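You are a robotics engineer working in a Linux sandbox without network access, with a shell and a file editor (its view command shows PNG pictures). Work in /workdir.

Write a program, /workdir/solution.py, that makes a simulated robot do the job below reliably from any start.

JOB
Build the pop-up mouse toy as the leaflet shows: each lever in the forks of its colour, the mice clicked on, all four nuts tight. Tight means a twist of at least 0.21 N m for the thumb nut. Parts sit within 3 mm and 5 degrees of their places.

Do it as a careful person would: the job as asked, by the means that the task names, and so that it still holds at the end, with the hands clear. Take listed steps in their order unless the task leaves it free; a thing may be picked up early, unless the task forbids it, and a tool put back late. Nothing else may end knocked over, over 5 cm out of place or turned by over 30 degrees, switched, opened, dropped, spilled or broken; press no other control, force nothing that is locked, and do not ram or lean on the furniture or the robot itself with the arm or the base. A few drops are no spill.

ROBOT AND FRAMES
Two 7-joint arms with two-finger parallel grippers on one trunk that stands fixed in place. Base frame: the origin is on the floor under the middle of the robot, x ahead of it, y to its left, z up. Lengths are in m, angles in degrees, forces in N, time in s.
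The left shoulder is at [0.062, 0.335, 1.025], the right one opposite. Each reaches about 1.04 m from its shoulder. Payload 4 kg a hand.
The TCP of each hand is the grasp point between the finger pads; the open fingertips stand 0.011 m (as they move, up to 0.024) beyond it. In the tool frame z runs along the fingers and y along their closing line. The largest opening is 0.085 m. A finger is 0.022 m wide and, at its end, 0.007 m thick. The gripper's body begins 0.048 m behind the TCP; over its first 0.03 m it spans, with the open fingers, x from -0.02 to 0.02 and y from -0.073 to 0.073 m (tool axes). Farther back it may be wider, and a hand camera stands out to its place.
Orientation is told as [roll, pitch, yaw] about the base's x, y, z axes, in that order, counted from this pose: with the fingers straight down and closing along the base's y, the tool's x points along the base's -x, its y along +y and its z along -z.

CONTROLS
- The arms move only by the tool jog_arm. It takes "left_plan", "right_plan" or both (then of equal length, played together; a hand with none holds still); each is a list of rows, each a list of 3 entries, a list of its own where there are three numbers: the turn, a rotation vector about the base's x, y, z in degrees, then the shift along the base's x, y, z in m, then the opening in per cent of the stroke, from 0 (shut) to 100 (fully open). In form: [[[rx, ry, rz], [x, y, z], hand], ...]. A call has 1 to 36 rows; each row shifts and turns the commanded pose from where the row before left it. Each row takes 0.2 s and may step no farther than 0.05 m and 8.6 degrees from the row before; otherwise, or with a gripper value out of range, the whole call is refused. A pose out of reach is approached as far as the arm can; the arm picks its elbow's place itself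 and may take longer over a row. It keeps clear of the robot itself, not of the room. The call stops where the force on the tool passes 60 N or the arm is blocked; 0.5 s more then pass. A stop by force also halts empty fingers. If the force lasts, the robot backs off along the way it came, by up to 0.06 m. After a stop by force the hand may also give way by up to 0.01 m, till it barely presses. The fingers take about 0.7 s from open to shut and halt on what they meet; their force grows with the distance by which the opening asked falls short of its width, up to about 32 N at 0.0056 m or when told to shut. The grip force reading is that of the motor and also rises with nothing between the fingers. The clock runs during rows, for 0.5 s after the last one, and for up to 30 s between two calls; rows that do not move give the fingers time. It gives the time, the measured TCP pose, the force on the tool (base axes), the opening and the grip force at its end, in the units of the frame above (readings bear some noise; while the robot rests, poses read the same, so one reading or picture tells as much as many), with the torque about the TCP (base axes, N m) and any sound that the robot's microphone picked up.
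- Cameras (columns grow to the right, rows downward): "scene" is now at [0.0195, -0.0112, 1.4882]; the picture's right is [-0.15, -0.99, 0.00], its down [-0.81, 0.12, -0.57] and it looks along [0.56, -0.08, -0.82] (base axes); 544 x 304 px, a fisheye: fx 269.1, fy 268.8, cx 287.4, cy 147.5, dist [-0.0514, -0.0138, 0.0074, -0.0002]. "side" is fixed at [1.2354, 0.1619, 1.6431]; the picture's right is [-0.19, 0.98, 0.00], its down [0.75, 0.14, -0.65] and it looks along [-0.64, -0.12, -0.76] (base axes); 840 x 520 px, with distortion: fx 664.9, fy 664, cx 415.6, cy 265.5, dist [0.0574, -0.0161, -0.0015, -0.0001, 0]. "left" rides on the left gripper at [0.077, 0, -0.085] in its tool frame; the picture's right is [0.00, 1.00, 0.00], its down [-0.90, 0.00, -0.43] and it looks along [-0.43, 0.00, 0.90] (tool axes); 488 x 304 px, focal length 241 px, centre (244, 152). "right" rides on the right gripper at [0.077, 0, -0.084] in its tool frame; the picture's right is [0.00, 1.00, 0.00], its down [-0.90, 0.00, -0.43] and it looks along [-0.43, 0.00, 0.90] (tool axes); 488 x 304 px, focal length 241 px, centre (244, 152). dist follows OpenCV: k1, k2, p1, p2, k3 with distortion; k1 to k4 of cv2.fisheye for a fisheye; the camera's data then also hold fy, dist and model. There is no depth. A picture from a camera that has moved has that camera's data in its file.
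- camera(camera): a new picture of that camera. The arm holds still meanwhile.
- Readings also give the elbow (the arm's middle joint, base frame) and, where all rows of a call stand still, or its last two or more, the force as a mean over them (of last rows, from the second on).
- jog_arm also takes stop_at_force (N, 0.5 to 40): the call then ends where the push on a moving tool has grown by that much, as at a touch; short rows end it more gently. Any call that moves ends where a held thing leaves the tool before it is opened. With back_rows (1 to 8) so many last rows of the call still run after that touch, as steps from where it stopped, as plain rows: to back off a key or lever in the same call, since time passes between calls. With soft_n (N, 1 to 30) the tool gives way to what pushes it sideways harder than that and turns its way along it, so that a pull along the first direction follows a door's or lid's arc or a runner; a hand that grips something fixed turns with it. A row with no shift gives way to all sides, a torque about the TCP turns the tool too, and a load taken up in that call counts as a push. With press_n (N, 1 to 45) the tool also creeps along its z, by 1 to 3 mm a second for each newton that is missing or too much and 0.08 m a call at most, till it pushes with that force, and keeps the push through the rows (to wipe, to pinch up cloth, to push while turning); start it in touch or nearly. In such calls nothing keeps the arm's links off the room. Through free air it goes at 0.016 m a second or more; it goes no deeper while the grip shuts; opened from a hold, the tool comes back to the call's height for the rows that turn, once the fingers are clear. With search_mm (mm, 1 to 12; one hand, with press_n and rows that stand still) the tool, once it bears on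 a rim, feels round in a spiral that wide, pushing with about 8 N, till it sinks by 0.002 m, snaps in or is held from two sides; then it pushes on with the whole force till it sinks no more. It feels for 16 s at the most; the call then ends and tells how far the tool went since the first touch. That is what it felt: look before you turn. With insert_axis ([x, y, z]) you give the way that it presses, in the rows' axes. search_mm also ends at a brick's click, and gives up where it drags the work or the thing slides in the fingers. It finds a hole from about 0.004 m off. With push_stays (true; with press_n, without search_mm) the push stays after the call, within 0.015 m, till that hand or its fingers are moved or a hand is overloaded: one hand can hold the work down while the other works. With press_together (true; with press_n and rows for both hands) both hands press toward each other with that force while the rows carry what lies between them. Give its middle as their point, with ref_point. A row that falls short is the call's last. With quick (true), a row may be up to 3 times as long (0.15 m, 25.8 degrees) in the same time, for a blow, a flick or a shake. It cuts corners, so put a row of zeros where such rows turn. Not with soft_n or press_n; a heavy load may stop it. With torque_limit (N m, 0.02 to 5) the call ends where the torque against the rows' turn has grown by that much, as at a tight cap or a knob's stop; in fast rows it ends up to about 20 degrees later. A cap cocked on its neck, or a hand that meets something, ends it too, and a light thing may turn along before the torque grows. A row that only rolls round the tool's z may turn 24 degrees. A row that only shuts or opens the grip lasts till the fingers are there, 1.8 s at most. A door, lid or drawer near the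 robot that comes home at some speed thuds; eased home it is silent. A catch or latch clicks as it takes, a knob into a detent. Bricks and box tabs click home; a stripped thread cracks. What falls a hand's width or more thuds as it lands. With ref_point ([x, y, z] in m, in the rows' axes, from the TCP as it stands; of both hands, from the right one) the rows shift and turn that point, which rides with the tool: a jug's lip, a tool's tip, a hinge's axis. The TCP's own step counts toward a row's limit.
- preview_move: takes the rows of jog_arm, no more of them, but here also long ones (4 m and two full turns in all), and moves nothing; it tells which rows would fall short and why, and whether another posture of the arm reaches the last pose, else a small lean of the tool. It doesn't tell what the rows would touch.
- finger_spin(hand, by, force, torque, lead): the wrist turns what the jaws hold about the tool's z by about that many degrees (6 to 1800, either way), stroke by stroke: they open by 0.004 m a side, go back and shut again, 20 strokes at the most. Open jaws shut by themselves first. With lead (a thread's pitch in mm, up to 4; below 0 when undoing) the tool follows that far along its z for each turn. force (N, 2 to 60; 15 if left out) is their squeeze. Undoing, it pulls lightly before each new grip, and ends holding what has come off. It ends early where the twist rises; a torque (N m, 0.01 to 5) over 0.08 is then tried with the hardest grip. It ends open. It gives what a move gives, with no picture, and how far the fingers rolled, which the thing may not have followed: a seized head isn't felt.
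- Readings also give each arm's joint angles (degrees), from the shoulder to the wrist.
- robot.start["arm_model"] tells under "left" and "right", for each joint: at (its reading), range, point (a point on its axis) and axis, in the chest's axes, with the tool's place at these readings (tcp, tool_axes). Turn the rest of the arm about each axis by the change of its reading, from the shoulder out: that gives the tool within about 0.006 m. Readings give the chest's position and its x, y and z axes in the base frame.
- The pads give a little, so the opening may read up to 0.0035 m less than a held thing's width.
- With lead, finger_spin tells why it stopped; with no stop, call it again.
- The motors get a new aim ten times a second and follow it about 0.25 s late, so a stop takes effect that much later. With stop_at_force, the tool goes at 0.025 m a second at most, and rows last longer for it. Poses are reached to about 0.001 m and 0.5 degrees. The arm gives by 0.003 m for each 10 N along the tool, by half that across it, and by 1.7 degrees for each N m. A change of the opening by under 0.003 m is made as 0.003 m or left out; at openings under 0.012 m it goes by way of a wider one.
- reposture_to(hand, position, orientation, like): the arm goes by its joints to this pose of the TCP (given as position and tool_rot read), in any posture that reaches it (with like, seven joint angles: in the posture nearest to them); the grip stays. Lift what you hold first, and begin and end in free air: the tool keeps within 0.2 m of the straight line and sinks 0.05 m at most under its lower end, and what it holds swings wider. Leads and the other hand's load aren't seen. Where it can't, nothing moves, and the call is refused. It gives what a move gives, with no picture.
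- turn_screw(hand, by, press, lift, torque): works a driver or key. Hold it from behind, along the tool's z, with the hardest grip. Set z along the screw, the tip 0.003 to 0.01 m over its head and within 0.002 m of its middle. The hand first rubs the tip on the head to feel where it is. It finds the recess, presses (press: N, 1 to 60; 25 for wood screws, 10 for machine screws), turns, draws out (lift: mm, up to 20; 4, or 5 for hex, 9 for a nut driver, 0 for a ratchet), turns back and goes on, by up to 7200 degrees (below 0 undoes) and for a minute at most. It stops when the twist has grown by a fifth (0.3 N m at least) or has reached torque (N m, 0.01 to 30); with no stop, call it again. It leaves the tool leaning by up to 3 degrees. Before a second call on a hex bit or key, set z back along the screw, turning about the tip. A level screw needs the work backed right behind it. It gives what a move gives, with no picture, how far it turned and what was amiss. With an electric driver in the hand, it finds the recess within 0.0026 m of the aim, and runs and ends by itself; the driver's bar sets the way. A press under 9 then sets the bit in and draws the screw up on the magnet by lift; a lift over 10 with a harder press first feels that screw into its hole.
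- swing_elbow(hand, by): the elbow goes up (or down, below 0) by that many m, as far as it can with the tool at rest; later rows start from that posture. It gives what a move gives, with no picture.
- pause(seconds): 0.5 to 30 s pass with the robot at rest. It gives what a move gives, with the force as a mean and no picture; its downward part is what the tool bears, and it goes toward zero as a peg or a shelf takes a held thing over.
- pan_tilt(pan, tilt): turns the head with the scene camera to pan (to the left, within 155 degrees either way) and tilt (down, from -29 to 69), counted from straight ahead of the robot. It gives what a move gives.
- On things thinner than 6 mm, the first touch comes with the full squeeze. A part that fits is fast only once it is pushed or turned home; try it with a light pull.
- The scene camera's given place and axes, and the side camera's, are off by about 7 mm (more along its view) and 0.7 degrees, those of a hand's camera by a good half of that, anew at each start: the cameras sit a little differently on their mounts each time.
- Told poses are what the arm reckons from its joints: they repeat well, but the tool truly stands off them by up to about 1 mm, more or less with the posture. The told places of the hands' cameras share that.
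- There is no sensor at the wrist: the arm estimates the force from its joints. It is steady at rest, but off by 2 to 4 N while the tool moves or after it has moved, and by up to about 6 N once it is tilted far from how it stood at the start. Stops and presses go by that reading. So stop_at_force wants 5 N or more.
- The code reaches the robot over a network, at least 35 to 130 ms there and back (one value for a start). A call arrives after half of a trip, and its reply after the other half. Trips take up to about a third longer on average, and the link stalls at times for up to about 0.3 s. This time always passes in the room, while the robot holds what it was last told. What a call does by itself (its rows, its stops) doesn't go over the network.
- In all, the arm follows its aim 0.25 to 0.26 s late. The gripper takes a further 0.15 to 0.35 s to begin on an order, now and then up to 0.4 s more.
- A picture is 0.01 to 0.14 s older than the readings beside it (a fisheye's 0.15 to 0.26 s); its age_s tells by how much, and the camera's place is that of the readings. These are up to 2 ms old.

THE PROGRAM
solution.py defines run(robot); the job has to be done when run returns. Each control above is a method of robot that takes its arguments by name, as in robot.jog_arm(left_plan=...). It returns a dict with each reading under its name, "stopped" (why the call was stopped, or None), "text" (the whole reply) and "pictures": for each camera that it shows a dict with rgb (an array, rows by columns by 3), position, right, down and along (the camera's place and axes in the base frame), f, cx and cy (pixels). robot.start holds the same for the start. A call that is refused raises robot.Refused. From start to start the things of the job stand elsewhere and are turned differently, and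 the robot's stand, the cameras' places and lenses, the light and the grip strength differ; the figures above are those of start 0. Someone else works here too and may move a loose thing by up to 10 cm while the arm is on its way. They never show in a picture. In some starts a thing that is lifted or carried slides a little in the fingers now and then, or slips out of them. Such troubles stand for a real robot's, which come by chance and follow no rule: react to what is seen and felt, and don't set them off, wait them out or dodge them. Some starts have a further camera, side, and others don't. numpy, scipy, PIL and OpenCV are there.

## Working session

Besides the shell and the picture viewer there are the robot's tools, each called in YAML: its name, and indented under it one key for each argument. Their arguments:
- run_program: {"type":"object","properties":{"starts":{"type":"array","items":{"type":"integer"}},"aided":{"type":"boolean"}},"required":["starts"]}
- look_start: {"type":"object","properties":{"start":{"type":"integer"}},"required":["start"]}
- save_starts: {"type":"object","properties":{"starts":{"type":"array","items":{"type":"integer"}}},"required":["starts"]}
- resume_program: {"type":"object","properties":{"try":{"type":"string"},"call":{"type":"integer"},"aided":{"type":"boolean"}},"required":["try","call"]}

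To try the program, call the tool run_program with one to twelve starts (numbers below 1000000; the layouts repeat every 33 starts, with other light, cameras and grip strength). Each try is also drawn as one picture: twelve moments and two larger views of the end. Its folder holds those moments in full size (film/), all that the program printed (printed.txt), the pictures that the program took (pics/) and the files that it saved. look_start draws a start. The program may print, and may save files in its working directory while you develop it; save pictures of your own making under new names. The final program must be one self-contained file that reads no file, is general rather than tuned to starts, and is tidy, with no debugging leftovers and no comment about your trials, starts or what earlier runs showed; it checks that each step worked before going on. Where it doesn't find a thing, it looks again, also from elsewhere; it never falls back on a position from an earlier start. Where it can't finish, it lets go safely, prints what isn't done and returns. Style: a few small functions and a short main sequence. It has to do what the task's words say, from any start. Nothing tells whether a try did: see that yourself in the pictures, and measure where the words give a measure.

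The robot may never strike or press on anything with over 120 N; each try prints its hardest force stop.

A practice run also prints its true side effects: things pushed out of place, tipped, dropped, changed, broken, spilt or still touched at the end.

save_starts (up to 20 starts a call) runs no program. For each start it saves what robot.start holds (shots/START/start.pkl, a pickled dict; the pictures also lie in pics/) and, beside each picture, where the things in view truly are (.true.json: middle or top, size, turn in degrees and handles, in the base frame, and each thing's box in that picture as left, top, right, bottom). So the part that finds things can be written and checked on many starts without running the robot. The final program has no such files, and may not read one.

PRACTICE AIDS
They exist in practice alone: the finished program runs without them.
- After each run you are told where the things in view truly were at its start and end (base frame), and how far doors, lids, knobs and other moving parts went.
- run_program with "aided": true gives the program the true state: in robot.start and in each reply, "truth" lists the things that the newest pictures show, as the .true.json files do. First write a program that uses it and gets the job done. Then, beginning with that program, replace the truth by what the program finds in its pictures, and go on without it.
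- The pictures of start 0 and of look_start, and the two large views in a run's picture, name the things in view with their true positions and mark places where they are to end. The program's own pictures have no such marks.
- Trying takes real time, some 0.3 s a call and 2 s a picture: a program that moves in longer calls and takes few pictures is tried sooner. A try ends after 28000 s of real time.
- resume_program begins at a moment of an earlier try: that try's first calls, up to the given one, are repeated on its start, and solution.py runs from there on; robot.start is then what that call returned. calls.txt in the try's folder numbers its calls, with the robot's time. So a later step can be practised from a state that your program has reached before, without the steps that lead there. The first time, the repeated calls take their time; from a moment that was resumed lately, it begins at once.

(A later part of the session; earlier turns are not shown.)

```bash
cd /workdir && ls && wc -l src/* && cat src/a_geom.py src/b_parts.py src/c_vision.py
```

```text
__pycache__
dev
log.txt
pics
runs
shots
solution.py
src
start0
  172 src/a_geom.py
  238 src/b_parts.py
  178 src/c_vision.py
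  195 src/d_find.py
  197 src/e_arm.py
  269 src/f_bench.py
  445 src/g_job.py
 1694 total
from collections import Counter, namedtuple
from contextlib import suppress
from functools import lru_cache
from itertools import cycle, islice, product

import cv2
import numpy as np
from scipy.spatial import ConvexHull, cKDTree
from scipy.spatial.transform import Rotation

# ---------------------------------------------------------------- geometry
MM = 0.001
UP = np.array([0.0, 0.0, 1.0])
norm = np.linalg.norm


def pose(at=(0, 0, 0), **turns):
    """A 4x4 pose; the turns x=, y=, z= (degrees) follow each other about its own axes."""
    T = np.eye(4)
    T[:3, 3] = at
    if turns:
        T[:3, :3] = Rotation.from_euler("".join(turns).upper(), [list(turns.values())], degrees=True).as_matrix()[0]
    return T


def mm(*values):
    return np.array(values, float) * MM


def inv(T):
    return np.linalg.inv(T)


def moved(T, points):
    return np.asarray(points) @ T[:3, :3].T + T[:3, 3]


def shifted(T, by):
    return pose(by) @ T


def turned(T, rotation_vector, about):
    D = pose(about)
    D[:3, :3] = Rotation.from_rotvec(rotation_vector, degrees=True).as_matrix()
    return D @ shifted(T, -np.asarray(about))


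def turn_between(A, B):
    return Rotation.from_matrix(B[:3, :3] @ A[:3, :3].T).as_rotvec(degrees=True)


def unit(v):
    return v / (norm(v, axis=-1, keepdims=True) + 1e-12)


def dot(a, b):
    return (a * b).sum(-1)


def heading(v):
    return np.degrees(np.arctan2(v[..., 1], v[..., 0]))


def wrap(degrees):
    return (degrees + 180) % 360 - 180


def angle(a, b):
    return np.degrees(np.arccos(np.clip(dot(unit(a), unit(b)), -1, 1)))


def box(xs, ys, zs):
    return np.array(list(product(xs, ys, zs)), float) * MM


def lathe(profile, at=(0, 0, 0), sides=24, **turns):
    """The points of a turned solid; the profile holds (radius, height) in mm."""
    a = np.arange(sides) * 2 * np.pi / sides
    rings = [np.c_[r * np.cos(a), r * np.sin(a), np.full(sides, z)] for r, z in profile]
    return moved(pose(mm(*at), **turns), np.vstack(rings) * MM)


def spot(radius, at, proud=0.06, **turns):
    """A painted disc or the mouth of a hole, lying in a face."""
    return lathe([(radius, -0.3), (radius, proud)], at, 16, **turns)


def ball(radius, at):
    return lathe([(radius * np.cos(a), radius * np.sin(a)) for a in (-1.2, -0.6, 0, 0.6, 1.2)], at, 10)


class Solid:
    """A union of convex hulls."""

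    def __init__(self, *pieces):
        self.hulls = [ConvexHull(points) for points in pieces]
        planes = [np.unique(h.equations.round(7), axis=0) for h in self.hulls]
        self.planes = np.vstack(planes)
        self.first = np.cumsum([0] + [len(p) for p in planes[:-1]])
        self.corners = np.vstack(pieces)
        self.middle = (self.corners.min(0) + self.corners.max(0)) / 2
        self.radius = norm(self.corners - self.middle, axis=1).max()

    def distance(self, points):
        """Roughly how far the points lie outside."""
        d = points @ self.planes[:, :3].T + self.planes[:, 3]
        return np.maximum.reduceat(d, self.first, axis=1).min(1)

    def hides(self, eye, points, margin=0.3 * MM):
        """Whether the solid lies between the eye and each point."""
        length = norm(points - eye, axis=1, keepdims=True)
        rays = (points - eye) / length
        hidden = norm(np.cross(rays, self.middle - eye), axis=1) < self.radius
        rate = (rays[hidden] @ self.planes[:, :3].T + 1e-9).astype(np.float32)
        t = -(self.planes[:, :3] @ eye + self.planes[:, 3]).astype(np.float32) / rate
        enter = np.maximum.reduceat(np.where(rate < 0, t, 0), self.first, axis=1)
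        leave = np.minimum.reduceat(np.where(rate > 0, t, 9), self.first, axis=1)
        hidden[hidden] = (np.minimum(leave, length[hidden] - margin) - enter > 0.1 * MM).any(1)
        return hidden


class Shape(Solid):
    """Coloured convex pieces, with points along their edges and on their faces."""

    def __init__(self, *pieces, pitch=1.5 * MM):
        super().__init__(*(points for _, points in pieces))
        rows = [row for hull in self.hulls for row in self.edge_points(hull, pitch)]
        point, along, n1, n2 = map(np.array, zip(*rows))
        bend = (n1 * n2).sum(1, keepdims=True)
        bare = np.ones(len(point), bool)
        for a, b in ((n1, n2), (n2, n1)):
            bare &= self.distance(point + 3e-5 * (a - unit(b - bend * a))) > 0
        self.point, self.along, self.n1, self.n2 = (a[bare] for a in (point, along, n1, n2))
        self.sharp = bend[bare, 0] < 0.75
        rows = [(c, *row) for (c, _), hull in zip(pieces, self.hulls) for row in self.face_points(hull, 2 * pitch)]
        colour, skin, normal = map(np.array, zip(*rows))
        bare = self.distance(skin + 3e-5 * normal) > 0
        self.colour, self.skin, self.normal = colour[bare], skin[bare], normal[bare]
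        self.cloud = np.vstack([self.skin, self.point[self.sharp]])
        self.painted = [points for colour, points in pieces if colour not in ("wood", "teal", "yellow")]

    @staticmethod
    def edge_points(hull, pitch):
        for i, k in product(range(len(hull.simplices)), range(3)):
            j = hull.neighbors[i, k]
            n1, n2 = hull.equations[i, :3], hull.equations[j, :3]
            if j > i and n1 @ n2 < 0.9999:
                a, b = hull.points[np.delete(hull.simplices[i], k)]
                count = int(np.ceil(norm(b - a) / pitch - 0.3))
                for t in (np.arange(count) + 0.5) / max(count, 1):
                    yield a + t * (b - a), unit(b - a), n1, n2

    @staticmethod
    def face_points(hull, pitch):
        a, b, c = hull.points[hull.simplices].transpose(1, 0, 2)
        area = np.cumsum(norm(np.cross(b - a, c - a), axis=1))
        count = max(int(hull.area / pitch ** 2), 24)
        k = np.searchsorted(area, (np.arange(count) + 0.5) / count * area[-1])
        weights = np.random.default_rng(0).dirichlet((1, 1, 1), count)
        return zip(np.einsum("nk,nkd->nd", weights, hull.points[hull.simplices[k]]), hull.equations[k, :3])

    def edges(self, eye):
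        """The indices of the edge points seen from the eye."""
        sight = unit(eye - self.point)
        f1, f2 = (sight * self.n1).sum(1), (sight * self.n2).sum(1)
        seen = np.flatnonzero(((f1 > 0) != (f2 > 0)) | (self.sharp & (f1 > 0)))
        return seen[~self.hides(eye, self.point[seen])]

    def faces(self, eye):
        """The indices of the face points seen from the eye."""
        seen = np.flatnonzero((unit(eye - self.skin) * self.normal).sum(1) > 0.3)
        return seen[~self.hides(eye, self.skin[seen])]


# ---------------------------------------------------------------- the things, in mm
TABLE = 0.750
ROWS = {"red": 69, "green": 23, "blue": -23, "white": -69}
STUDS = list(product((50, -18), (104, -104)))


def base_pieces():
    pieces = [("wood", box((-68.7, 68.7), (-119.7, 119.7), (0, 14))), ("wood", box((16, 28), (-84, 84), (14, 29))),
              ("wood", box((-68, -62), (-84, 84), (14, 22.5)))]
    pieces += [("", lathe([(4, 14), (4, 89), (3, 90)], (u, v, 0), 16)) for u, v in STUDS]
    horn = [(11, 31), (11, 43.2), (6.9, 43.2), (3.4, 38), (3.4, 31)]
    for (colour, row), side in product(ROWS.items(), (-1, 1)):
        faces = (row + 7.2 * side, row + 14 * side)
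        pieces.append((colour, box((-54, -32), faces, (14, 31))))
        pieces += [(colour, np.array([mm(-43 + end * u, v, z) for v in faces for u, z in horn])) for end in (-1, 1)]
    return pieces


BAR = ("wood", box((-62, 80), (-6, 6), (-5, 5)))


def lever_shape(colour):
    paw = "dark" if colour == "white" else "white"
    toes = [(paw, spot(2.75, (u, side * v, 9))) for side in (-1, 1) for u, v in ((-46.1, 9.15), (-40.5, 3.45))]
    return Shape(BAR, (colour, box((-62, -32), (-17, 17), (5, 9))),
                 ("wood", lathe([(3, -13), (3, 13)], sides=12, x=90)), ("wood", lathe([(6, 5), (6, 17)], (65, 0, 0))),
                 ("wood", lathe([(3.5, 17), (3.5, 25), (2.3, 27)], (65, 0, 0), 16)),
                 (paw, spot(5.8, (-51.7, 0, 9))), *toes, pitch=2 * MM)


MOUSE_BODY = ("grey", lathe([(11, 0), (11, 10), (10.4, 14), (8.5, 18), (5.6, 22), (2.3, 25)]))


def mouse_shape():
    pieces = [MOUSE_BODY, ("pink", ball(2.1, (0, 0, 25.4))), ("", spot(5.3, (0, 0, 0), x=180))]
    for side in (-1, 1):
        pieces += [("pink", lathe([(4.4, -0.85), (4.4, 0.85)], (3.7, side * 7.1, 18.2), 12, z=-14 * side, y=90)),
                   ("", ball(1.3, (-6.6, side * 3.6, 18.5)))]
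    return Shape(*pieces, pitch=1.2 * MM)


def spacer_shape():
    return Shape(("wood", lathe([(10, -28), (10, 28)])), ("dark", spot(5, (0, 0, 28))),
                 ("dark", spot(5, (0, 0, -28), x=180)))


def board_pieces(*at):
    pieces = [("yellow", box((-48, 48), (-120, 120), (0, 8)))] + [("", spot(4.65, (u - 16, v, 8))) for u, v in STUDS]
    pieces += [("", lathe([(17.85, 7.7), (17.85, 8.06)], (0, v, 0), 40)) for v in ROWS.values()]
    return [(colour, points + mm(*at)) for colour, points in pieces]


def nut_shape():
    lobes = [("dark", lathe([(3.5, -7.5), (3.5, 7.5)], moved(pose(z=a), [11, 0, 0]), 12)) for a in range(0, 360, 45)]
    ends = [piece for z, x in ((7.5, 0), (-7.5, 180)) for piece in
            (("brass", spot(6.2, (0, 0, z), x=x)), ("dark", spot(4, (0, 0, z), 0.12, x=x)))]
    return Shape(("dark", lathe([(12.5, -7.5), (12.5, 7.5)], sides=16)), *lobes, *ends, pitch=1.2 * MM)


def tray_shape(*fittings):
    rims = [box((s * 141, s * 145), (-135, 135), (0, 13)) for s in (-1, 1)]
    rims += [box((-145, 145), (s * 131, s * 135), (0, 13)) for s in (-1, 1)]
    return Shape(("teal", box((-142, 142), (-132, 132), (0, 5))), *[("wood", p) for p in (*rims, *fittings)], pitch=4 * MM)


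def fingertip(gap):
    """How far the fingertips stand beyond the TCP at this opening (mm)."""
    return np.interp(gap, (0, 25, 40, 60, 85), (24, 24, 22.5, 19, 11))


@lru_cache(None)
def finger_solid(gap):
    g, tip = gap / 2, fingertip(gap)
    pad = np.vstack([box((-7.5, 7.5), (g, g + 7), [tip]), box((-11, 11), (g, g + 7.5), (tip - 38, tip - 4))])
    back = np.vstack([box((-8, 8), (g + 1, g + 13), (tip - 38, tip - 16)), box((-8, 8), [g + 7.5], [tip - 9])])
    links = np.vstack([box((-20, 20), (g - 4, g + 20), [tip - 39]), box((-20, 20), (min(g, 20), max(g + 32, 62)), (tip - 52, -75))])
    return Solid(*[piece * [1, side, 1] for piece in (pad, back, links) for side in (-1, 1)])


@lru_cache(None)
def hand_solid(gap):
    return Solid(*[hull.points for hull in finger_solid(gap).hulls], box((-31, 31), (-43, 43), (-100, -48)),
                 lathe([(40, -100), (48, -330)], sides=12), box((30, 99), (-15, 15), (-117, -78)),
                 box((-58, -30), (-18, 18), (-126, -79)), box((20, 75), (-48, 48), (-200, -140)))


@lru_cache(None)
def hand_points(gap):
    solid = hand_solid(gap)
    return np.vstack([solid.corners, [point for hull in solid.hulls for point, _ in Shape.face_points(hull, 10 * MM)]])


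def hand(at, yaw, lean=0):
    """The tool pointing down; at yaw 180 its camera is on the far side, and a lean lifts the camera."""
    return pose(at, z=yaw, y=180 + lean)


Hold = namedtuple("Hold", "pose width rough")


def grips(width, places, yaws, leans=(0,), depth=4, rise=0.1, rough=0, **side):
    """Holds whose fingertips go so deep past a place in the part (mm). A rough one serves only to move the part on the table."""
    return [Hold(pose(mm(*place), **side) @ hand(mm(0, 0, rise * abs(lean)), yaw, lean) @ pose(mm(0, 0, depth - fingertip(width))), width, rough)
            for place, yaw, lean in product(places, yaws, leans)]


def crosswise(width, places):
    """Holds from above on a round part that lies on its side."""
    return [hold for roll in range(-21, 22, 7)
            for hold in grips(width, places, (0, 180), LEANS, 7 - abs(roll) / 5, rise=0.07, rough=1 + abs(roll) / 5, z=roll, y=-90)]


def endwise(width, place, yaws=(90, 270), pitch=90):
    """Holds from above that only take a lying part out of a narrow place."""
    return grips(width, [place], yaws, range(-48, 49, 16), depth=5, rough=4, y=-pitch)


def circle(step, end=360, start=0, **turns):
    return [pose(z=a, **turns) for a in np.arange(start, end, step)]


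class Kind:
    """A sort of thing: its look and the room it takes, how it rests as a rule and after a fall, look-alike poses, and its holds."""

    def __init__(self, name, shape, rests, tumbles=(), twins=(), lift=0.0, tilt=0.2, sketch=None, body=None, room=None, holds=()):
        self.name, self.shape, self.tilt = name, shape, tilt
        self.sketch, self.body, self.room = sketch or shape, body or shape, room or shape  # to search by, to rest on, to keep off
        self.twins, self.holds, self.tools = twins, holds, np.array([hold.pose for hold in holds])
        self.rests = [self.resting(T, (0, 0, TABLE + lift * MM)) for T in rests]
        spills = (self.resting(T, (0, 0, TABLE + z * MM)) for T in (*rests, *tumbles) for z in (3, 14, 30, 50, 78) if lift)
        self.spills = [T for T in spills if moved(T, shape.corners)[:, 2].max() < TABLE + 0.14]

    def resting(self, T, place):
        """The pose with the attitude of T in which the thing rests on this place."""
        return shifted(T, place - np.r_[moved(T, self.shape.middle)[:2], moved(T, self.body.corners)[:, 2].min()])


LEANS, STEEP, AROUND = range(-40, 41, 10), range(-50, 51, 10), range(0, 360, 15)
BASE = Kind("base", Shape(*base_pieces(), pitch=2.5 * MM), circle(4),
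            holds=grips(28, [(-43, 23, 35), (-43, -23, 35)], (0, 180), range(-20, 21, 10), rise=0))
TOY = Kind("base with the board", Shape(*base_pieces(), *board_pieces(16, 0, 70), pitch=2.5 * MM), circle(4))
LEVER_HOLDS = (grips(12, [(u, 0, 1) for u in (30, 40, 50, 58, 65)], (0, 180), LEANS, rise=0.11)
               + grips(12, [(65, 0, 11)], AROUND, LEANS, rough=1)
               + [hold for width, roll in ((10, 90), (12, 180), (10, -90))
                  for hold in grips(width, [(u, 0, 0) for u in (-18, 17, 27, 37, 46)], (0, 180), range(-30, 31, 15), rough=1, x=roll)])
LEVERS = [Kind(f"{colour} lever", lever_shape(colour), circle(6), circle(6, y=12) + circle(6, y=-12),
               twins=[pose(x=a) for a in range(0, 360, 20)], lift=10, tilt=6, holds=LEVER_HOLDS,
               sketch=Shape(BAR, (colour, box((-62, -32), (-15, 15), (5, 6))))) for colour in ROWS]
STANDING, ON_FLANK, ON_NOSE = [pose()], circle(20, y=97), circle(20, y=127)
MOUSE = Kind("mouse", mouse_shape(), STANDING + ON_FLANK, ON_NOSE, circle(24), lift=2.5, tilt=5,
             sketch=Shape(MOUSE_BODY), body=Shape(MOUSE_BODY),
             holds=grips(22, [(0, 0, 6.5)], np.arange(0, 360, 22.5), STEEP, rise=0.09) + crosswise(22, [(0, 0, 10)])
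             + [hold for pitch in (78, 102) for hold in endwise(25, (3, 0, 17), range(15, 360, 30), pitch)])
SPACER = Kind("spacer", spacer_shape(), [pose()] + circle(10, 180, y=90), lift=2.5, tilt=1,
              holds=grips(20, [(0, 0, 10)], range(0, 360, 30), STEEP, rise=0)
              + crosswise(20, [(0, 0, z) for z in (-15, 0, 15)]) + endwise(56, (0, 0, 0), pitch=85))
ASLANT = [T for x, y in product(range(-30, 31, 10), range(-72, 73, 18)) if abs(x) < 15 or abs(y) < 20 for T in circle(9, 180, x=x, y=y)]
WEBS = [(u, v, 5) for v in (-23, 23, -69, 69) for u in (-31.5, 31.5)]  # between a big hole and a long edge
BOARD_HOLDS = (grips(33, WEBS[:4], (90, 270), depth=7, rough=-2.5) + grips(33, WEBS[:4], (90, 270))
               + [hold for roll in (-12, 0, 12) for hold in grips(33, WEBS, (90, 270), depth=4 + abs(roll) / 3, rough=1 + abs(roll) / 8, y=roll)]
               + [hold for side, v in product((-1, 1), (-69, -46, 0, 46, 69))
                  for hold in grips(8, [(48 * side, v, 4)], (90, 270), (-30, 0, 30), depth=14, rise=0, rough=2, y=96 * side)])
BOARD = Kind("board", Shape(*board_pieces(0, 0, 0), pitch=2.5 * MM), circle(4, 180), ASLANT, [pose(y=a) for a in range(-18, 19, 6)],
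             lift=21, tilt=0.5, holds=BOARD_HOLDS)
NUT = Kind("nut", nut_shape(), [pose()], circle(20, 180, y=90), twins=circle(11.25, 45), lift=2.5, tilt=6,
           holds=grips(29, [(0, 0, 0)], AROUND, LEANS, rise=0.05) + grips(29, [(0, 0, 0)], AROUND, STEEP, rough=1)
           + grips(29, [(0, 0, 0)], AROUND, LEANS, depth=1, rough=2.5) + grips(29, [(0, 0, 0)], AROUND, depth=-2.8, rough=4)
           + endwise(15, (0, 0, 0), pitch=85) + endwise(29, (0, 0, 0), (0, 180)))
RACK = Kind("lever tray", tray_shape(*[box((u - 4, u + 4), (-120, 120), (5, 14)) for u in (10, 100)]), circle(3, 31, -30))
PEGS = [lathe([(3, 5), (3, 21)], (-20, v, 0), 8) for v in (-96, -32, 32, 96)]
TRAY = Kind("spacer tray", tray_shape(*PEGS), circle(3, 31, -30),
            room=tray_shape(*PEGS, *[box((35, 115), (v - 4, v + 4), (5, 21)) for v in (-45, 45)]))
LEAFLET = Kind("leaflet", Shape(("white", moved(pose(y=30), box((0, 1), (-214, 214), (1, 9)))), pitch=6 * MM), circle(2, 31, -30),
               room=Shape(("", np.vstack([box((0, 320), (-226, 226), [0]), box([160], (-226, 226), [277])])), pitch=6 * MM))
PARTS = (BOARD, *LEVERS, NUT, SPACER, MOUSE)
STUD_TIP = Shape(("", lathe([(4, 78), (4, 89), (3, 90)])), pitch=0.6 * MM)


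class Thing:
    def __init__(self, kind, T, score=0.0):
        self.kind, self.shape, self.pose, self.score = kind, kind.room, T, score
        self.fast = False  # clicked on or screwed tight

    @property
    def middle(self):
        return moved(self.pose, self.shape.middle)

    @property
    def tilt(self):
        return angle(self.pose[:3, 2], UP)

    @property
    def cloud(self):
        return moved(self.pose, self.shape.cloud)

    def distance(self, points):
        return self.shape.distance(moved(inv(self.pose), np.atleast_2d(points)))


class FingerOutline:
    """Edges of the open fingers that the hand's own camera sees, in the tool frame."""
    LINES = [[9.91, -49.02, 7.09, 9.96, -43.93, 6.92], [7.36, -42.54, 10.19, -5.19, -42.54, 10.22],
             [-11.36, -42.55, 6.45, -11.46, -42.54, -25.34], [11.06, -43.16, 4.17, 11.19, -43.06, -25.89],
             [11.06, -48.11, 5.33, 11.06, -48.35, -24.02], [10.97, -48.32, -27.69, 10.86, -44.66, -27.51],
             [11.61, -49.8, 0.05, 11.86, -55.3, -4.99], [7.56, -54.24, -12.83, 7.03, -54.72, -24.96],
             [25.71, -34.86, -33.13, 25.13, -34.06, -29.96], [13.15, -43.37, -30.69, 13.13, -43.45, -34.27],
             [19.74, -38.04, -30.86, 18.11, -41.43, -31.22], [11.52, -68.22, -34.57, 10.48, -70.75, -33.17]]

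    def __init__(self):
        ends = np.reshape(self.LINES, (-1, 2, 3)) * MM
        a, b = np.vstack([ends, ends * [1, -1, 1]]).transpose(1, 0, 2)
        self.point = np.linspace(a, b, 7).reshape(-1, 3)
        self.along = np.tile(unit(b - a), (7, 1))

    def edges(self, eye):
        return np.arange(len(self.point))


class Seat:
    """Where a part belongs on the base. It meets the seat at the height entry and is in below bite (mm); lean limits the hand."""

    def __init__(self, name, kind, place, entry, bite, lean, turns=360, on=None):
        self.name, self.kind, self.pose, self.entry, self.bite = name, kind, pose(mm(*place)), entry * MM, bite * MM
        self.lean, self.turns, self.on = lean, circle(turns), on
        self.hover = self.entry + (0.025 if kind is NUT else 0.012)  # from where the camera sees part and seat at once


CORNERS = dict(zip(("rear left", "rear right", "front left", "front right"), STUDS))
FORKS = [Seat(kind.name, kind, (-43, v, 34), 14, 8, 31) for kind, v in zip(LEVERS, ROWS.values())]
STEPS = [FORKS,
         [Seat(f"mouse on the {fork.name}", MOUSE, (22, v, 51), 10, 9, 21, on=fork) for fork, v in zip(FORKS, ROWS.values())],
         [Seat(f"{corner} spacer", SPACER, (u, v, 42), 76, 72, 21, 15) for corner, (u, v) in CORNERS.items()],
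         [Seat("cheese board", BOARD, (16, 0, 70), 20, 14, 3, 180)],
         [Seat(f"{corner} nut", NUT, (u, v, 85.5), 13, 9, 3, 15) for corner, (u, v) in CORNERS.items()]]
LID = STEPS[3][0]
SEATS = [seat for step in STEPS for seat in step]


# ---------------------------------------------------------------- seeing
# Hue (degrees), saturation and brightness of each colour.
COLOURS = {"red": ((-15, 17), (0.4, 2), (0.25, 2)), "green": ((84, 140), (0.25, 2), (0.2, 2)),
           "blue": ((198, 240), (0.28, 2), (0.25, 2)), "white": (None, (-1, 0.17), (0.66, 2)),
           "grey": (None, (-1, 0.2), (0.3, 0.93)), "dark": (None, (-1, 2), (-1, 0.45)),
           "pink": ((-45, 16), (0.12, 0.5), (0.4, 2)), "wood": ((22, 62), (0.2, 0.66), (0.4, 2)),
           "yellow": ((43, 70), (0.2, 2), (0.5, 2)), "teal": ((150, 195), (0.13, 0.55), (0.2, 2)),
           "brass": ((20, 65), (0.15, 2), (0.35, 2))}


def ramp(value, limits, width):
    return np.clip(np.minimum(value - limits[0], limits[1] - value) / width + 0.5, 0, 1)


def sample(image, pixels):
    if not pixels.size:
        return np.zeros(pixels.shape[:-1] + image.shape[2:])
    flat = pixels.reshape(-1, pixels.shape[-2], 2).astype(np.float32)
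    return cv2.remap(image, flat, None, cv2.INTER_LINEAR).reshape(pixels.shape[:-1] + image.shape[2:])


def camera_frame(picture):
    T = pose(picture["position"])
    T[:3, :3] = Rotation.from_matrix(np.array([picture[k] for k in ("right", "down", "along")]).T).as_matrix()
    return T


class View:
    """A picture of a hand's camera: its colours, its edges, and the pixels that the hand leaves free."""

    def __init__(self, picture, frame, gains=(1, 1, 1), tool=None, gap=None):
        self.rgb = picture["rgb"].astype(np.float32)
        self.shade = 0.5 if frame[2, 3] < TABLE + 0.3 else 1  # a hand close by takes light away
        self.frame, self.eye = frame, frame[:3, 3]
        self.f, self.centre = picture["f"], np.array([picture["cx"], picture["cy"]]) - 0.5
        fine = cv2.GaussianBlur(cv2.resize(self.rgb, None, fx=2, fy=2, interpolation=cv2.INTER_CUBIC), (0, 0), 1)
        gx, gy = cv2.Sobel(fine, -1, 1, 0) / 4, cv2.Sobel(fine, -1, 0, 1) / 4
        self.tensor = np.dstack([(gx * gx).mean(2), (gx * gy).mean(2), (gy * gy).mean(2)])
        balanced = np.minimum(cv2.GaussianBlur(self.rgb, (0, 0), 0.6) * gains / 255, min(gains))
        self.hsv = cv2.cvtColor(balanced.astype(np.float32), cv2.COLOR_RGB2HSV)
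        self.maps = {}
        self.inside = np.pad(np.ones(np.subtract(self.rgb.shape[:2], 4), np.float32), 2)
        self.free, self.tool, self.fingers = self.inside.copy(), tool, tool is not None and finger_solid(gap)
        for hull in self.fingers.hulls if self.fingers else ():
            self.blank(self.free, moved(tool, hull.points))
        self.free = cv2.erode(self.free, np.ones((3, 3)))

    def project(self, points):
        local = (points - self.eye) @ self.frame[:3, :3]
        return local[..., :2] / np.maximum(local[..., 2:], 0.01) * self.f + self.centre

    def sees(self, points):
        return sample(self.free, self.project(np.atleast_2d(points))) > 0.5

    def blank(self, mask, corners):
        cv2.fillConvexPoly(mask, cv2.convexHull(self.project(corners).round().astype(np.int32)), 0)

    def unexplained(self, things):
        """The free pixels, less those that show an edge or a paint of these things."""
        mask = np.ones_like(self.free)
        for thing in things:
            x, y = self.project(moved(thing.pose, thing.shape.point)).round().astype(int).clip(0, np.subtract(mask.shape[::-1], 1)).T
            mask[y, x] = 0
            for points in thing.shape.painted:
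                self.blank(mask, moved(thing.pose, points))
        return self.free * cv2.erode(mask, np.ones((5, 5)))

    def colour(self, name):
        if name not in self.maps:
            hue, saturation, (dim, bright) = COLOURS[name]
            h, s, v = cv2.split(self.hsv)
            self.maps[name] = ramp(s, saturation, 0.08) * ramp(v, (dim * self.shade, bright), 0.15)
            if hue:
                self.maps[name] *= ramp(wrap(h - np.mean(hue)) + np.mean(hue), hue, 6).astype(np.float32)
        return self.maps[name]

    def lines(self):
        """The directions of the edges, in the table's axes, as three pictures."""
        if "lines" not in self.maps:
            xx, xy, yy = cv2.split(cv2.resize(self.tensor, None, fx=0.5, fy=0.5, interpolation=cv2.INTER_AREA))
            (a, b), (c, d) = unit(self.frame[:2, :2]).tolist()
            parts = (a * a * xx + 2 * a * b * xy + b * b * yy, a * c * xx + (a * d + b * c) * xy + b * d * yy,
                     c * c * xx + 2 * c * d * xy + d * d * yy)
            self.maps["lines"] = [cv2.GaussianBlur(part / (xx + yy + 40), (0, 0), 0.6) for part in parts]
        return self.maps["lines"]

    def strength(self, pixels, normals):
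        """How strong an edge lies across each normal."""
        xx, xy, yy = np.moveaxis(sample(self.tensor, pixels * 2 + 0.5), -1, 0)
        nx, ny = normals[..., 0], normals[..., 1]
        across = xx * nx * nx + 2 * xy * nx * ny + yy * ny * ny
        return np.sqrt(np.maximum(across - 1.5 * (xx + yy - across), 0))

    def nearest_edges(self, pixels, normals, reach):
        """The way along each normal to the likeliest edge, and the trust in it."""
        steps = np.arange(-reach - 1, reach + 1.01, 0.25)
        g = self.strength(pixels[:, None] + steps[:, None] * normals[:, None], normals[:, None])
        mid = g[:, 1:-1]
        merit = (mid > g[:, :-2]) * (mid >= g[:, 2:]) * mid / (mid + 10) * np.exp(-0.85 * (steps[1:-1] / reach) ** 2)
        k = merit.argmax(1)
        a, b, c = (g[np.arange(len(g)), k + i] for i in range(3))
        way = steps[k + 1] + 0.25 * np.clip(0.5 * (a - c) / (a - 2 * b + c - 1e-6), -1, 1)
        return way, (merit.max(1) > 0) * b ** 2 / (b ** 2 + 36)

    def bare(self, points, others):
        """Which points neither the fingers nor other things hide."""
        def hidden(solid, T, among):
            return solid.hides(moved(inv(T), self.eye), moved(inv(T), points[among]))

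        bare = (sample(self.inside, self.project(points)) > 0.5) & (points[:, 2] > TABLE + 0.5 * MM)
        doubt = bare & ~self.sees(points)
        if self.fingers and doubt.any():
            bare[doubt] = ~hidden(self.fingers, self.tool, doubt)
        for thing in others:
            bare[bare] = ~hidden(thing.shape, thing.pose, bare)
        return bare

    def outline(self, shape, T, others=()):
        """The edge points of a shape that show in this view, with their normals in the picture."""
        k = shape.edges(moved(inv(T), self.eye))
        k = k[self.bare(moved(T, shape.point[k]), others)]
        points = moved(T, shape.point[k])
        tangent = unit(self.project(points + 1e-4 * shape.along[k] @ T[:3, :3].T) - self.project(points))
        return points, tangent[:, ::-1] * [1, -1]


def fit(shape, T, views, spread, others=(), reaches=(4, 2.5, 1.5, 1.2), about=None, axes=np.eye(3)):
    """Slides a shape onto the edges in the views; spread is the trust in T (mm and degrees, by axis)."""
    about = moved(T, shape.middle) if about is None else about
    scale = np.kron(np.diag([MM, np.pi / 180]), axes) * np.array(spread, float)
    start, x = T, np.zeros(6)
    for reach in reaches:
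        rows, ways, trusts = [], [], []
        for view in views:
            points, normals = view.outline(shape, T, others)
            pixels = view.project(points)
            way, trust = view.nearest_edges(pixels, normals, reach)
            depth = (points - view.eye) @ view.frame[:3, 2]
            pull = np.c_[normals * view.f, -((pixels - view.centre) * normals).sum(1)] @ view.frame[:3, :3].T / depth[:, None]
            rows.append(np.c_[pull, np.cross(points - about - scale[:3] @ x, pull)] @ scale)
            ways.append(way)
            trusts.append(trust)
        J, way, trust = map(np.concatenate, (rows, ways, trusts))
        step = np.zeros(6)
        for _ in range(4):
            w = trust / (1 + ((way - J @ step) / (0.35 * reach)) ** 2)
            step = np.linalg.solve((J.T * w) @ J + np.eye(6), (J.T * w) @ way - x)
        x += step
        T = shifted(turned(start, np.degrees(scale[3:] @ x), about), scale[:3] @ x)
    return T


def calibrate(pictures, tools):
    """How the camera truly sits against its told place, and its white balance, both from the open fingers."""
    mounts = [inv(tool) @ camera_frame(p) for p, tool in zip(pictures, tools)]
    mount = pose(np.mean(mounts, 0)[:3, 3])
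    mount[:3, :3] = Rotation.from_matrix(np.mean(mounts, 0)[:3, :3]).as_matrix()
    dim = np.median([np.sqrt(np.minimum(p["rgb"].max(2), 130) / 130) * 255 for p in pictures], 0)
    view = View(dict(pictures[0], rgb=np.dstack([dim] * 3)), tools[0] @ mount)
    fingers = FingerOutline()
    points, normals = view.outline(fingers, tools[0])

    def clearness(points):
        g = view.strength(view.project(points), normals)
        return (g / (g + 15)).mean(-1)

    shifts = box(*[np.arange(-reach, reach, 0.8) for reach in (11, 11, 19)]) @ view.frame[:3, :3].T
    likeliest = shifts[np.argsort(-np.concatenate([clearness(points + part[:, None]) for part in np.array_split(shifts, 8)]))[:30]]
    fits = [fit(fingers, shifted(tools[0], shift), [view], (9, 9, 9, 0.8, 0.8, 0.8), reaches=(3, 2, 1.5, 1.5), about=view.eye) for shift in likeliest]
    T = max(fits, key=lambda T: clearness(moved(T @ inv(tools[0]), points)))
    flanks = view.project(moved(T, box([11], (-45.5, 45.5), range(-22, 0, 2))))
    grey = np.median([sample(p["rgb"].astype(np.float32), flanks) for p in pictures], (0, 1))
    return inv(mount) @ inv(T) @ view.frame @ BIAS, np.array([1.04, 1.01, 0.95]) * grey.mean() / grey


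BIAS = pose(mm(0, -1.3, -0.5))
```

```bash
cd /workdir && cat src/d_find.py
```

```text
# ---------------------------------------------------------------- finding
def screens(things, shape, T, views):
    """The things that may hide a part of this shape in the views."""
    sights = np.vstack([np.linspace(moved(T, shape.middle), view.eye, 20) for view in views])
    return [t for t in things if t.kind not in (RACK, TRAY, LEAFLET) and t.distance(sights).min() < shape.radius + 0.01]


def facing(views, point, count=4):
    """The nearest views that show a point."""
    return sorted((v for v in views if v.sees(point)[0]), key=lambda v: norm(v.eye - point))[:count]


def likeness(shape, T, views, others=(), nudges=np.eye(4)[None]):
    """How well edges and colours bear out a shape at T, for each small nudge of it (0 to 1)."""
    def pixels(points):
        return view.project(np.einsum("nij,pj->npi", nudges[:, :3, :3], points, optimize=True) + nudges[:, None, :3, 3])

    edges, colours = [], {}
    for view in views:
        points, normals = view.outline(shape, T, others)
        every = len(points) // 400 + 1
        g = view.strength(pixels(points[::every]), normals[::every])
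        edges.append(g / (g + 7))
        k = shape.faces(moved(inv(T), view.eye))
        k = k[view.bare(moved(T, shape.skin[k]), others)]
        for name in set(shape.colour[k]) - {""}:
            points = moved(T, shape.skin[k][shape.colour[k] == name])
            colours.setdefault(name, []).append(sample(view.colour(name), pixels(points[::len(points) // 100 + 1])))
    if not colours:
        return np.zeros(len(nudges))
    colours = [np.hstack(c) for c in colours.values()]
    weights = [c.shape[1] ** 0.5 for c in colours]
    edges = np.hstack(edges)
    sunk = TABLE - 4 * MM - ((nudges @ T)[:, 2, :3] @ shape.corners.T).min(1) - (nudges @ T)[:, 2, 3]
    return 0.6 * edges.sum(1) / (edges.shape[1] + 5) + 0.4 * np.average([c.mean(1) for c in colours], 0, weights) - 10 * sunk.clip(0)


def shake(shape, T, views, spread, others=(), scales=(1, 0.6, 0.3), count=150):
    """The best of many poses around T, and its likeness."""
    dice = np.random.default_rng(0)
    for scale in scales:
        x = dice.normal(size=(count, 6)) * spread * scale
        x[0] = 0
        about = moved(T, shape.middle)
        nudges = np.tile(np.eye(4), (count, 1, 1))
        nudges[:, :3, :3] = Rotation.from_rotvec(x[:, 3:], degrees=True).as_matrix()
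        nudges[:, :3, 3] = about + x[:, :3] * MM - nudges[:, :3, :3] @ about
        scores = likeness(shape, T, views, others, nudges)
        T = nudges[scores.argmax()] @ T
    return scores.max(), T


def best(scored, count):
    return [T for _, T in sorted(scored, key=lambda pair: -pair[0])[:count]]


def settle(kind, guesses, views, others=(), play=3.0, lift=None, tilt=None):
    """The thing that the views show near one of the guessed poses; play, lift (mm) and tilt say how far off it may be."""
    shape, tilt = kind.shape, tilt or kind.tilt
    spread = np.array([play, play, lift or min(tilt + 0.7, 3), tilt, tilt, min(np.degrees(3 * MM / shape.radius), 8)])
    guesses = best([shake(kind.sketch if kind in LEVERS else shape, T, views, spread, others) for T in guesses], 3)
    for count in (3, 1) if kind.twins else ():
        twins = best([shake(shape, T @ twin, views, spread, others, (0.3,), 40) for T in guesses[:count] for twin in kind.twins], count + 1)
        guesses = best([shake(shape, T, views, spread, others, (0.6, 0.3)) for T in twins + guesses[count:]], 4)
    fits = [fit(shape, T, views, 2 * spread, others, (*wide, 2.5, 1.5, 1.5, 1.2)) for T in guesses for wide in ((), (6, 4))]
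    return max((Thing(kind, T, likeness(shape, T, views, others)[0]) for T in fits), key=lambda thing: thing.score)


def taken(kind, T, things):
    """Whether one of the things, and more of it than a stud, is in the place of the core of this one."""
    core = moved(T, kind.shape.hulls[0].points.mean(0)) + np.vstack([np.zeros(3), box((-5.3, 5.3), (-5.3, 5.3), [0])])
    return any((thing.distance(core) < 1.5 * MM).sum() > 1 + (kind is BOARD) for thing in things)


def distinct(found, known):
    things = []
    for thing in sorted(found, key=lambda thing: -thing.score):
        if likely(thing) and not taken(thing.kind, thing.pose, known + things):
            things.append(thing)
    return things


def likely(thing):
    return thing.score > (0.58 if thing.kind is BOARD else 0.48)


def clear(thing):
    return thing.score > (0.52 if thing.kind is MOUSE else 0.62)


class Map:
    """The views laid over each other on level planes. With the known things blanked out, it serves to find what has fallen."""
    LEVEL, LOW, HIGH = 6 * MM, np.array([0.34, -0.7]), np.array([1.02, 0.7])

    def __init__(self, views, mirages, known=()):
        self.views, self.mirages, self.fallen, self.layers = views, mirages, bool(known), {}
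        self.free = [view.unexplained(known) for view in views]

    def layer(self, name, level, cell):
        """A colour's share in each cell, or with name 0 to 2 a part of the tensor of the edges."""
        if (name, level, cell) not in self.layers:
            if cell > 2:
                fine = self.layer(name, level, 2)
                layer = cv2.resize(fine, None, fx=2 / cell, fy=2 / cell, interpolation=cv2.INTER_AREA)
            else:
                total, count = np.zeros((2, *((self.HIGH - self.LOW) / (2 * MM)).astype(int)), np.float32)
                for view, mask in zip(self.views, self.free):
                    to_table = np.array([[0, 2 * MM, self.LOW[0] + MM], [2 * MM, 0, self.LOW[1] + MM], [0, 0, TABLE + level * self.LEVEL]])
                    lens = np.array([[view.f, 0, view.centre[0]], [0, view.f, view.centre[1]], [0, 0, 1]])
                    H = lens @ view.frame[:3, :3].T @ (to_table - np.outer(view.eye, [0, 0, 1]))
                    free, image = (cv2.warpPerspective(a, H, total.shape[::-1], flags=cv2.INTER_LINEAR | cv2.WARP_INVERSE_MAP)
                                   for a in (mask, view.colour(name) if name in COLOURS else view.lines()[name]))
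                    total += free * image
                    count += free
                layer = total / (count + 0.3)
            self.layers[name, level, cell] = layer
        return self.layers[name, level, cell]

    @staticmethod
    def marks(shape, T):
        """The traits by which a resting shape shows from above, each a list of (layer, place, weight)."""
        eye = moved(inv(T), UP * 99)
        k = shape.faces(eye)
        skin, names = moved(T, shape.skin[k]), shape.colour[k]
        traits = {}
        for name in set(names) - {""}:
            points = skin[names == name][::(names == name).sum() // 25 + 1]
            traits[name] = [(name, p, 1 / len(points)) for p in points]
        k = shape.edges(eye)
        points, along = moved(T, shape.point[k]), unit(shape.along[k] @ T[:3, :3].T)
        flank = (np.abs(along @ T[:3, 1]) < 0.7) * np.sign(shape.point[k, 1] + 1e-9)
        for side in set(flank):
            chosen = np.flatnonzero(flank == side)[::(flank == side).sum() // 18 + 1]
            traits[side] = [(i, p, w / len(chosen)) for p, (x, y, _) in zip(points[chosen], along[chosen])
                           for i, w in enumerate((y * y - 0.3, -2 * x * y, x * x - 0.3))]
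        halo = (points + np.multiply.outer((-7 * MM, 7 * MM), np.cross(along, UP))).reshape(-1, 3)
        gap, nearest = cKDTree(skin[:, :2]).query(halo[:, :2])
        for name in set(names) & {"dark", "grey", "yellow", *ROWS}:
            out = halo[(gap > 5 * MM) & (names[nearest] == name)]
            out = out[::len(out) // 16 + 1]
            traits[name] += [(name, p, -0.8 / len(out)) for p in out]
        return list(traits.values())

    def response(self, trait, cell):
        total = np.zeros_like(self.layer(0, 1, cell))
        for name, p, weight in trait:
            layer = self.layer(name, round((p[2] - TABLE) / self.LEVEL), cell)
            i, j = np.round(p[:2] / (cell * MM)).astype(int)
            rows, columns = (slice(max(-d, 0), max(n - max(d, 0), 0)) for d, n in zip((i, j), total.shape))
            total[rows, columns] += np.float32(weight) * layer[rows.start + i:rows.stop + i, columns.start + j:columns.stop + j]
        return np.log(np.maximum(total, 0) + 0.04)

    def hints(self, kind, known):
        """Sets of free poses at which a thing of this kind may be, the likeliest first."""
        rests = kind.spills if self.fallen else kind.rests
        cell = 2 if kind.shape.radius < 0.05 else 4 if len(rests) < 1000 else 8
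        scores = np.array([np.mean([self.response(t, cell) for t in self.marks(kind.sketch, T)], 0).astype(np.float16) for T in rests])
        top = np.exp(scores.max(0).astype(np.float32))
        for _ in range(40):
            i, j = np.unravel_index(top.argmax(), top.shape)
            at = np.r_[self.LOW + (np.array([i, j]) + 0.5) * cell * MM, 0]
            poses = [shifted(rests[k], at) for k in np.argsort(-scores[:, i, j])[:19 if kind in (MOUSE, BOARD) else 8 if self.fallen else 3]]
            if not all(taken(kind, T, known) for T in poses[:1 + 2 * self.fallen]):
                yield poses
            cv2.circle(top, (int(j), int(i)), int(18 / cell), 0, -1)

    def examine(self, kind, guesses, known):
        """The thing near the guesses; it scores less in mid-air or where a close look was in vain, and nothing if it is another lever."""
        views = facing(self.views, moved(guesses[0], kind.shape.middle))
        if not views:
            return Thing(kind, guesses[0])
        play = dict(lift=5, tilt=6) if self.fallen else {}
        thing = settle(kind, guesses, views, screens(known, kind.shape, guesses[0], views), **play)
        afloat = self.fallen and thing.cloud[:, 2].min() > TABLE + 6 * MM and all(t.distance(thing.cloud).min() > 5 * MM for t in known)
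        thing.score -= 0.02 * self.fallen + 0.12 * afloat + 0.06 * sum(norm(thing.middle - place) < 0.02 for place in self.mirages)
        if kind in LEVERS and kind is not max(LEVERS, key=lambda other: likeness(other.shape, thing.pose, views)[0]):
            thing.score = 0
        return thing

    def find(self, kind, count, known, found):
        """Up to count things of a kind that are not among the known ones; some may have been found already."""
        sure = list(filter(clear, distinct(found, known)))
        if len(sure) < count:
            hints = islice(self.hints(kind, known + sure), count - len(sure) + (6 if self.fallen else 3 if count > 1 else 1))
            found = found + [self.examine(kind, guesses, known) for guesses in hints]
        return distinct(found, known)[:count]

    def clutter(self, known):
        """Points over whatever else lies on the table."""
        other = 1 - np.maximum(self.layer("wood", 2, 4), self.layer("teal", 2, 4)) > 0.75
        cells = np.argwhere(cv2.morphologyEx(other.astype(np.uint8), cv2.MORPH_OPEN, np.ones((12, 12))))
        points = np.c_[self.LOW + (cells + 0.5) * 4 * MM, np.full(len(cells), TABLE + 0.03)]
        return points[cKDTree(np.vstack([t.cloud[:, :2] for t in known])).query(points[:, :2])[0] > 0.012]
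```

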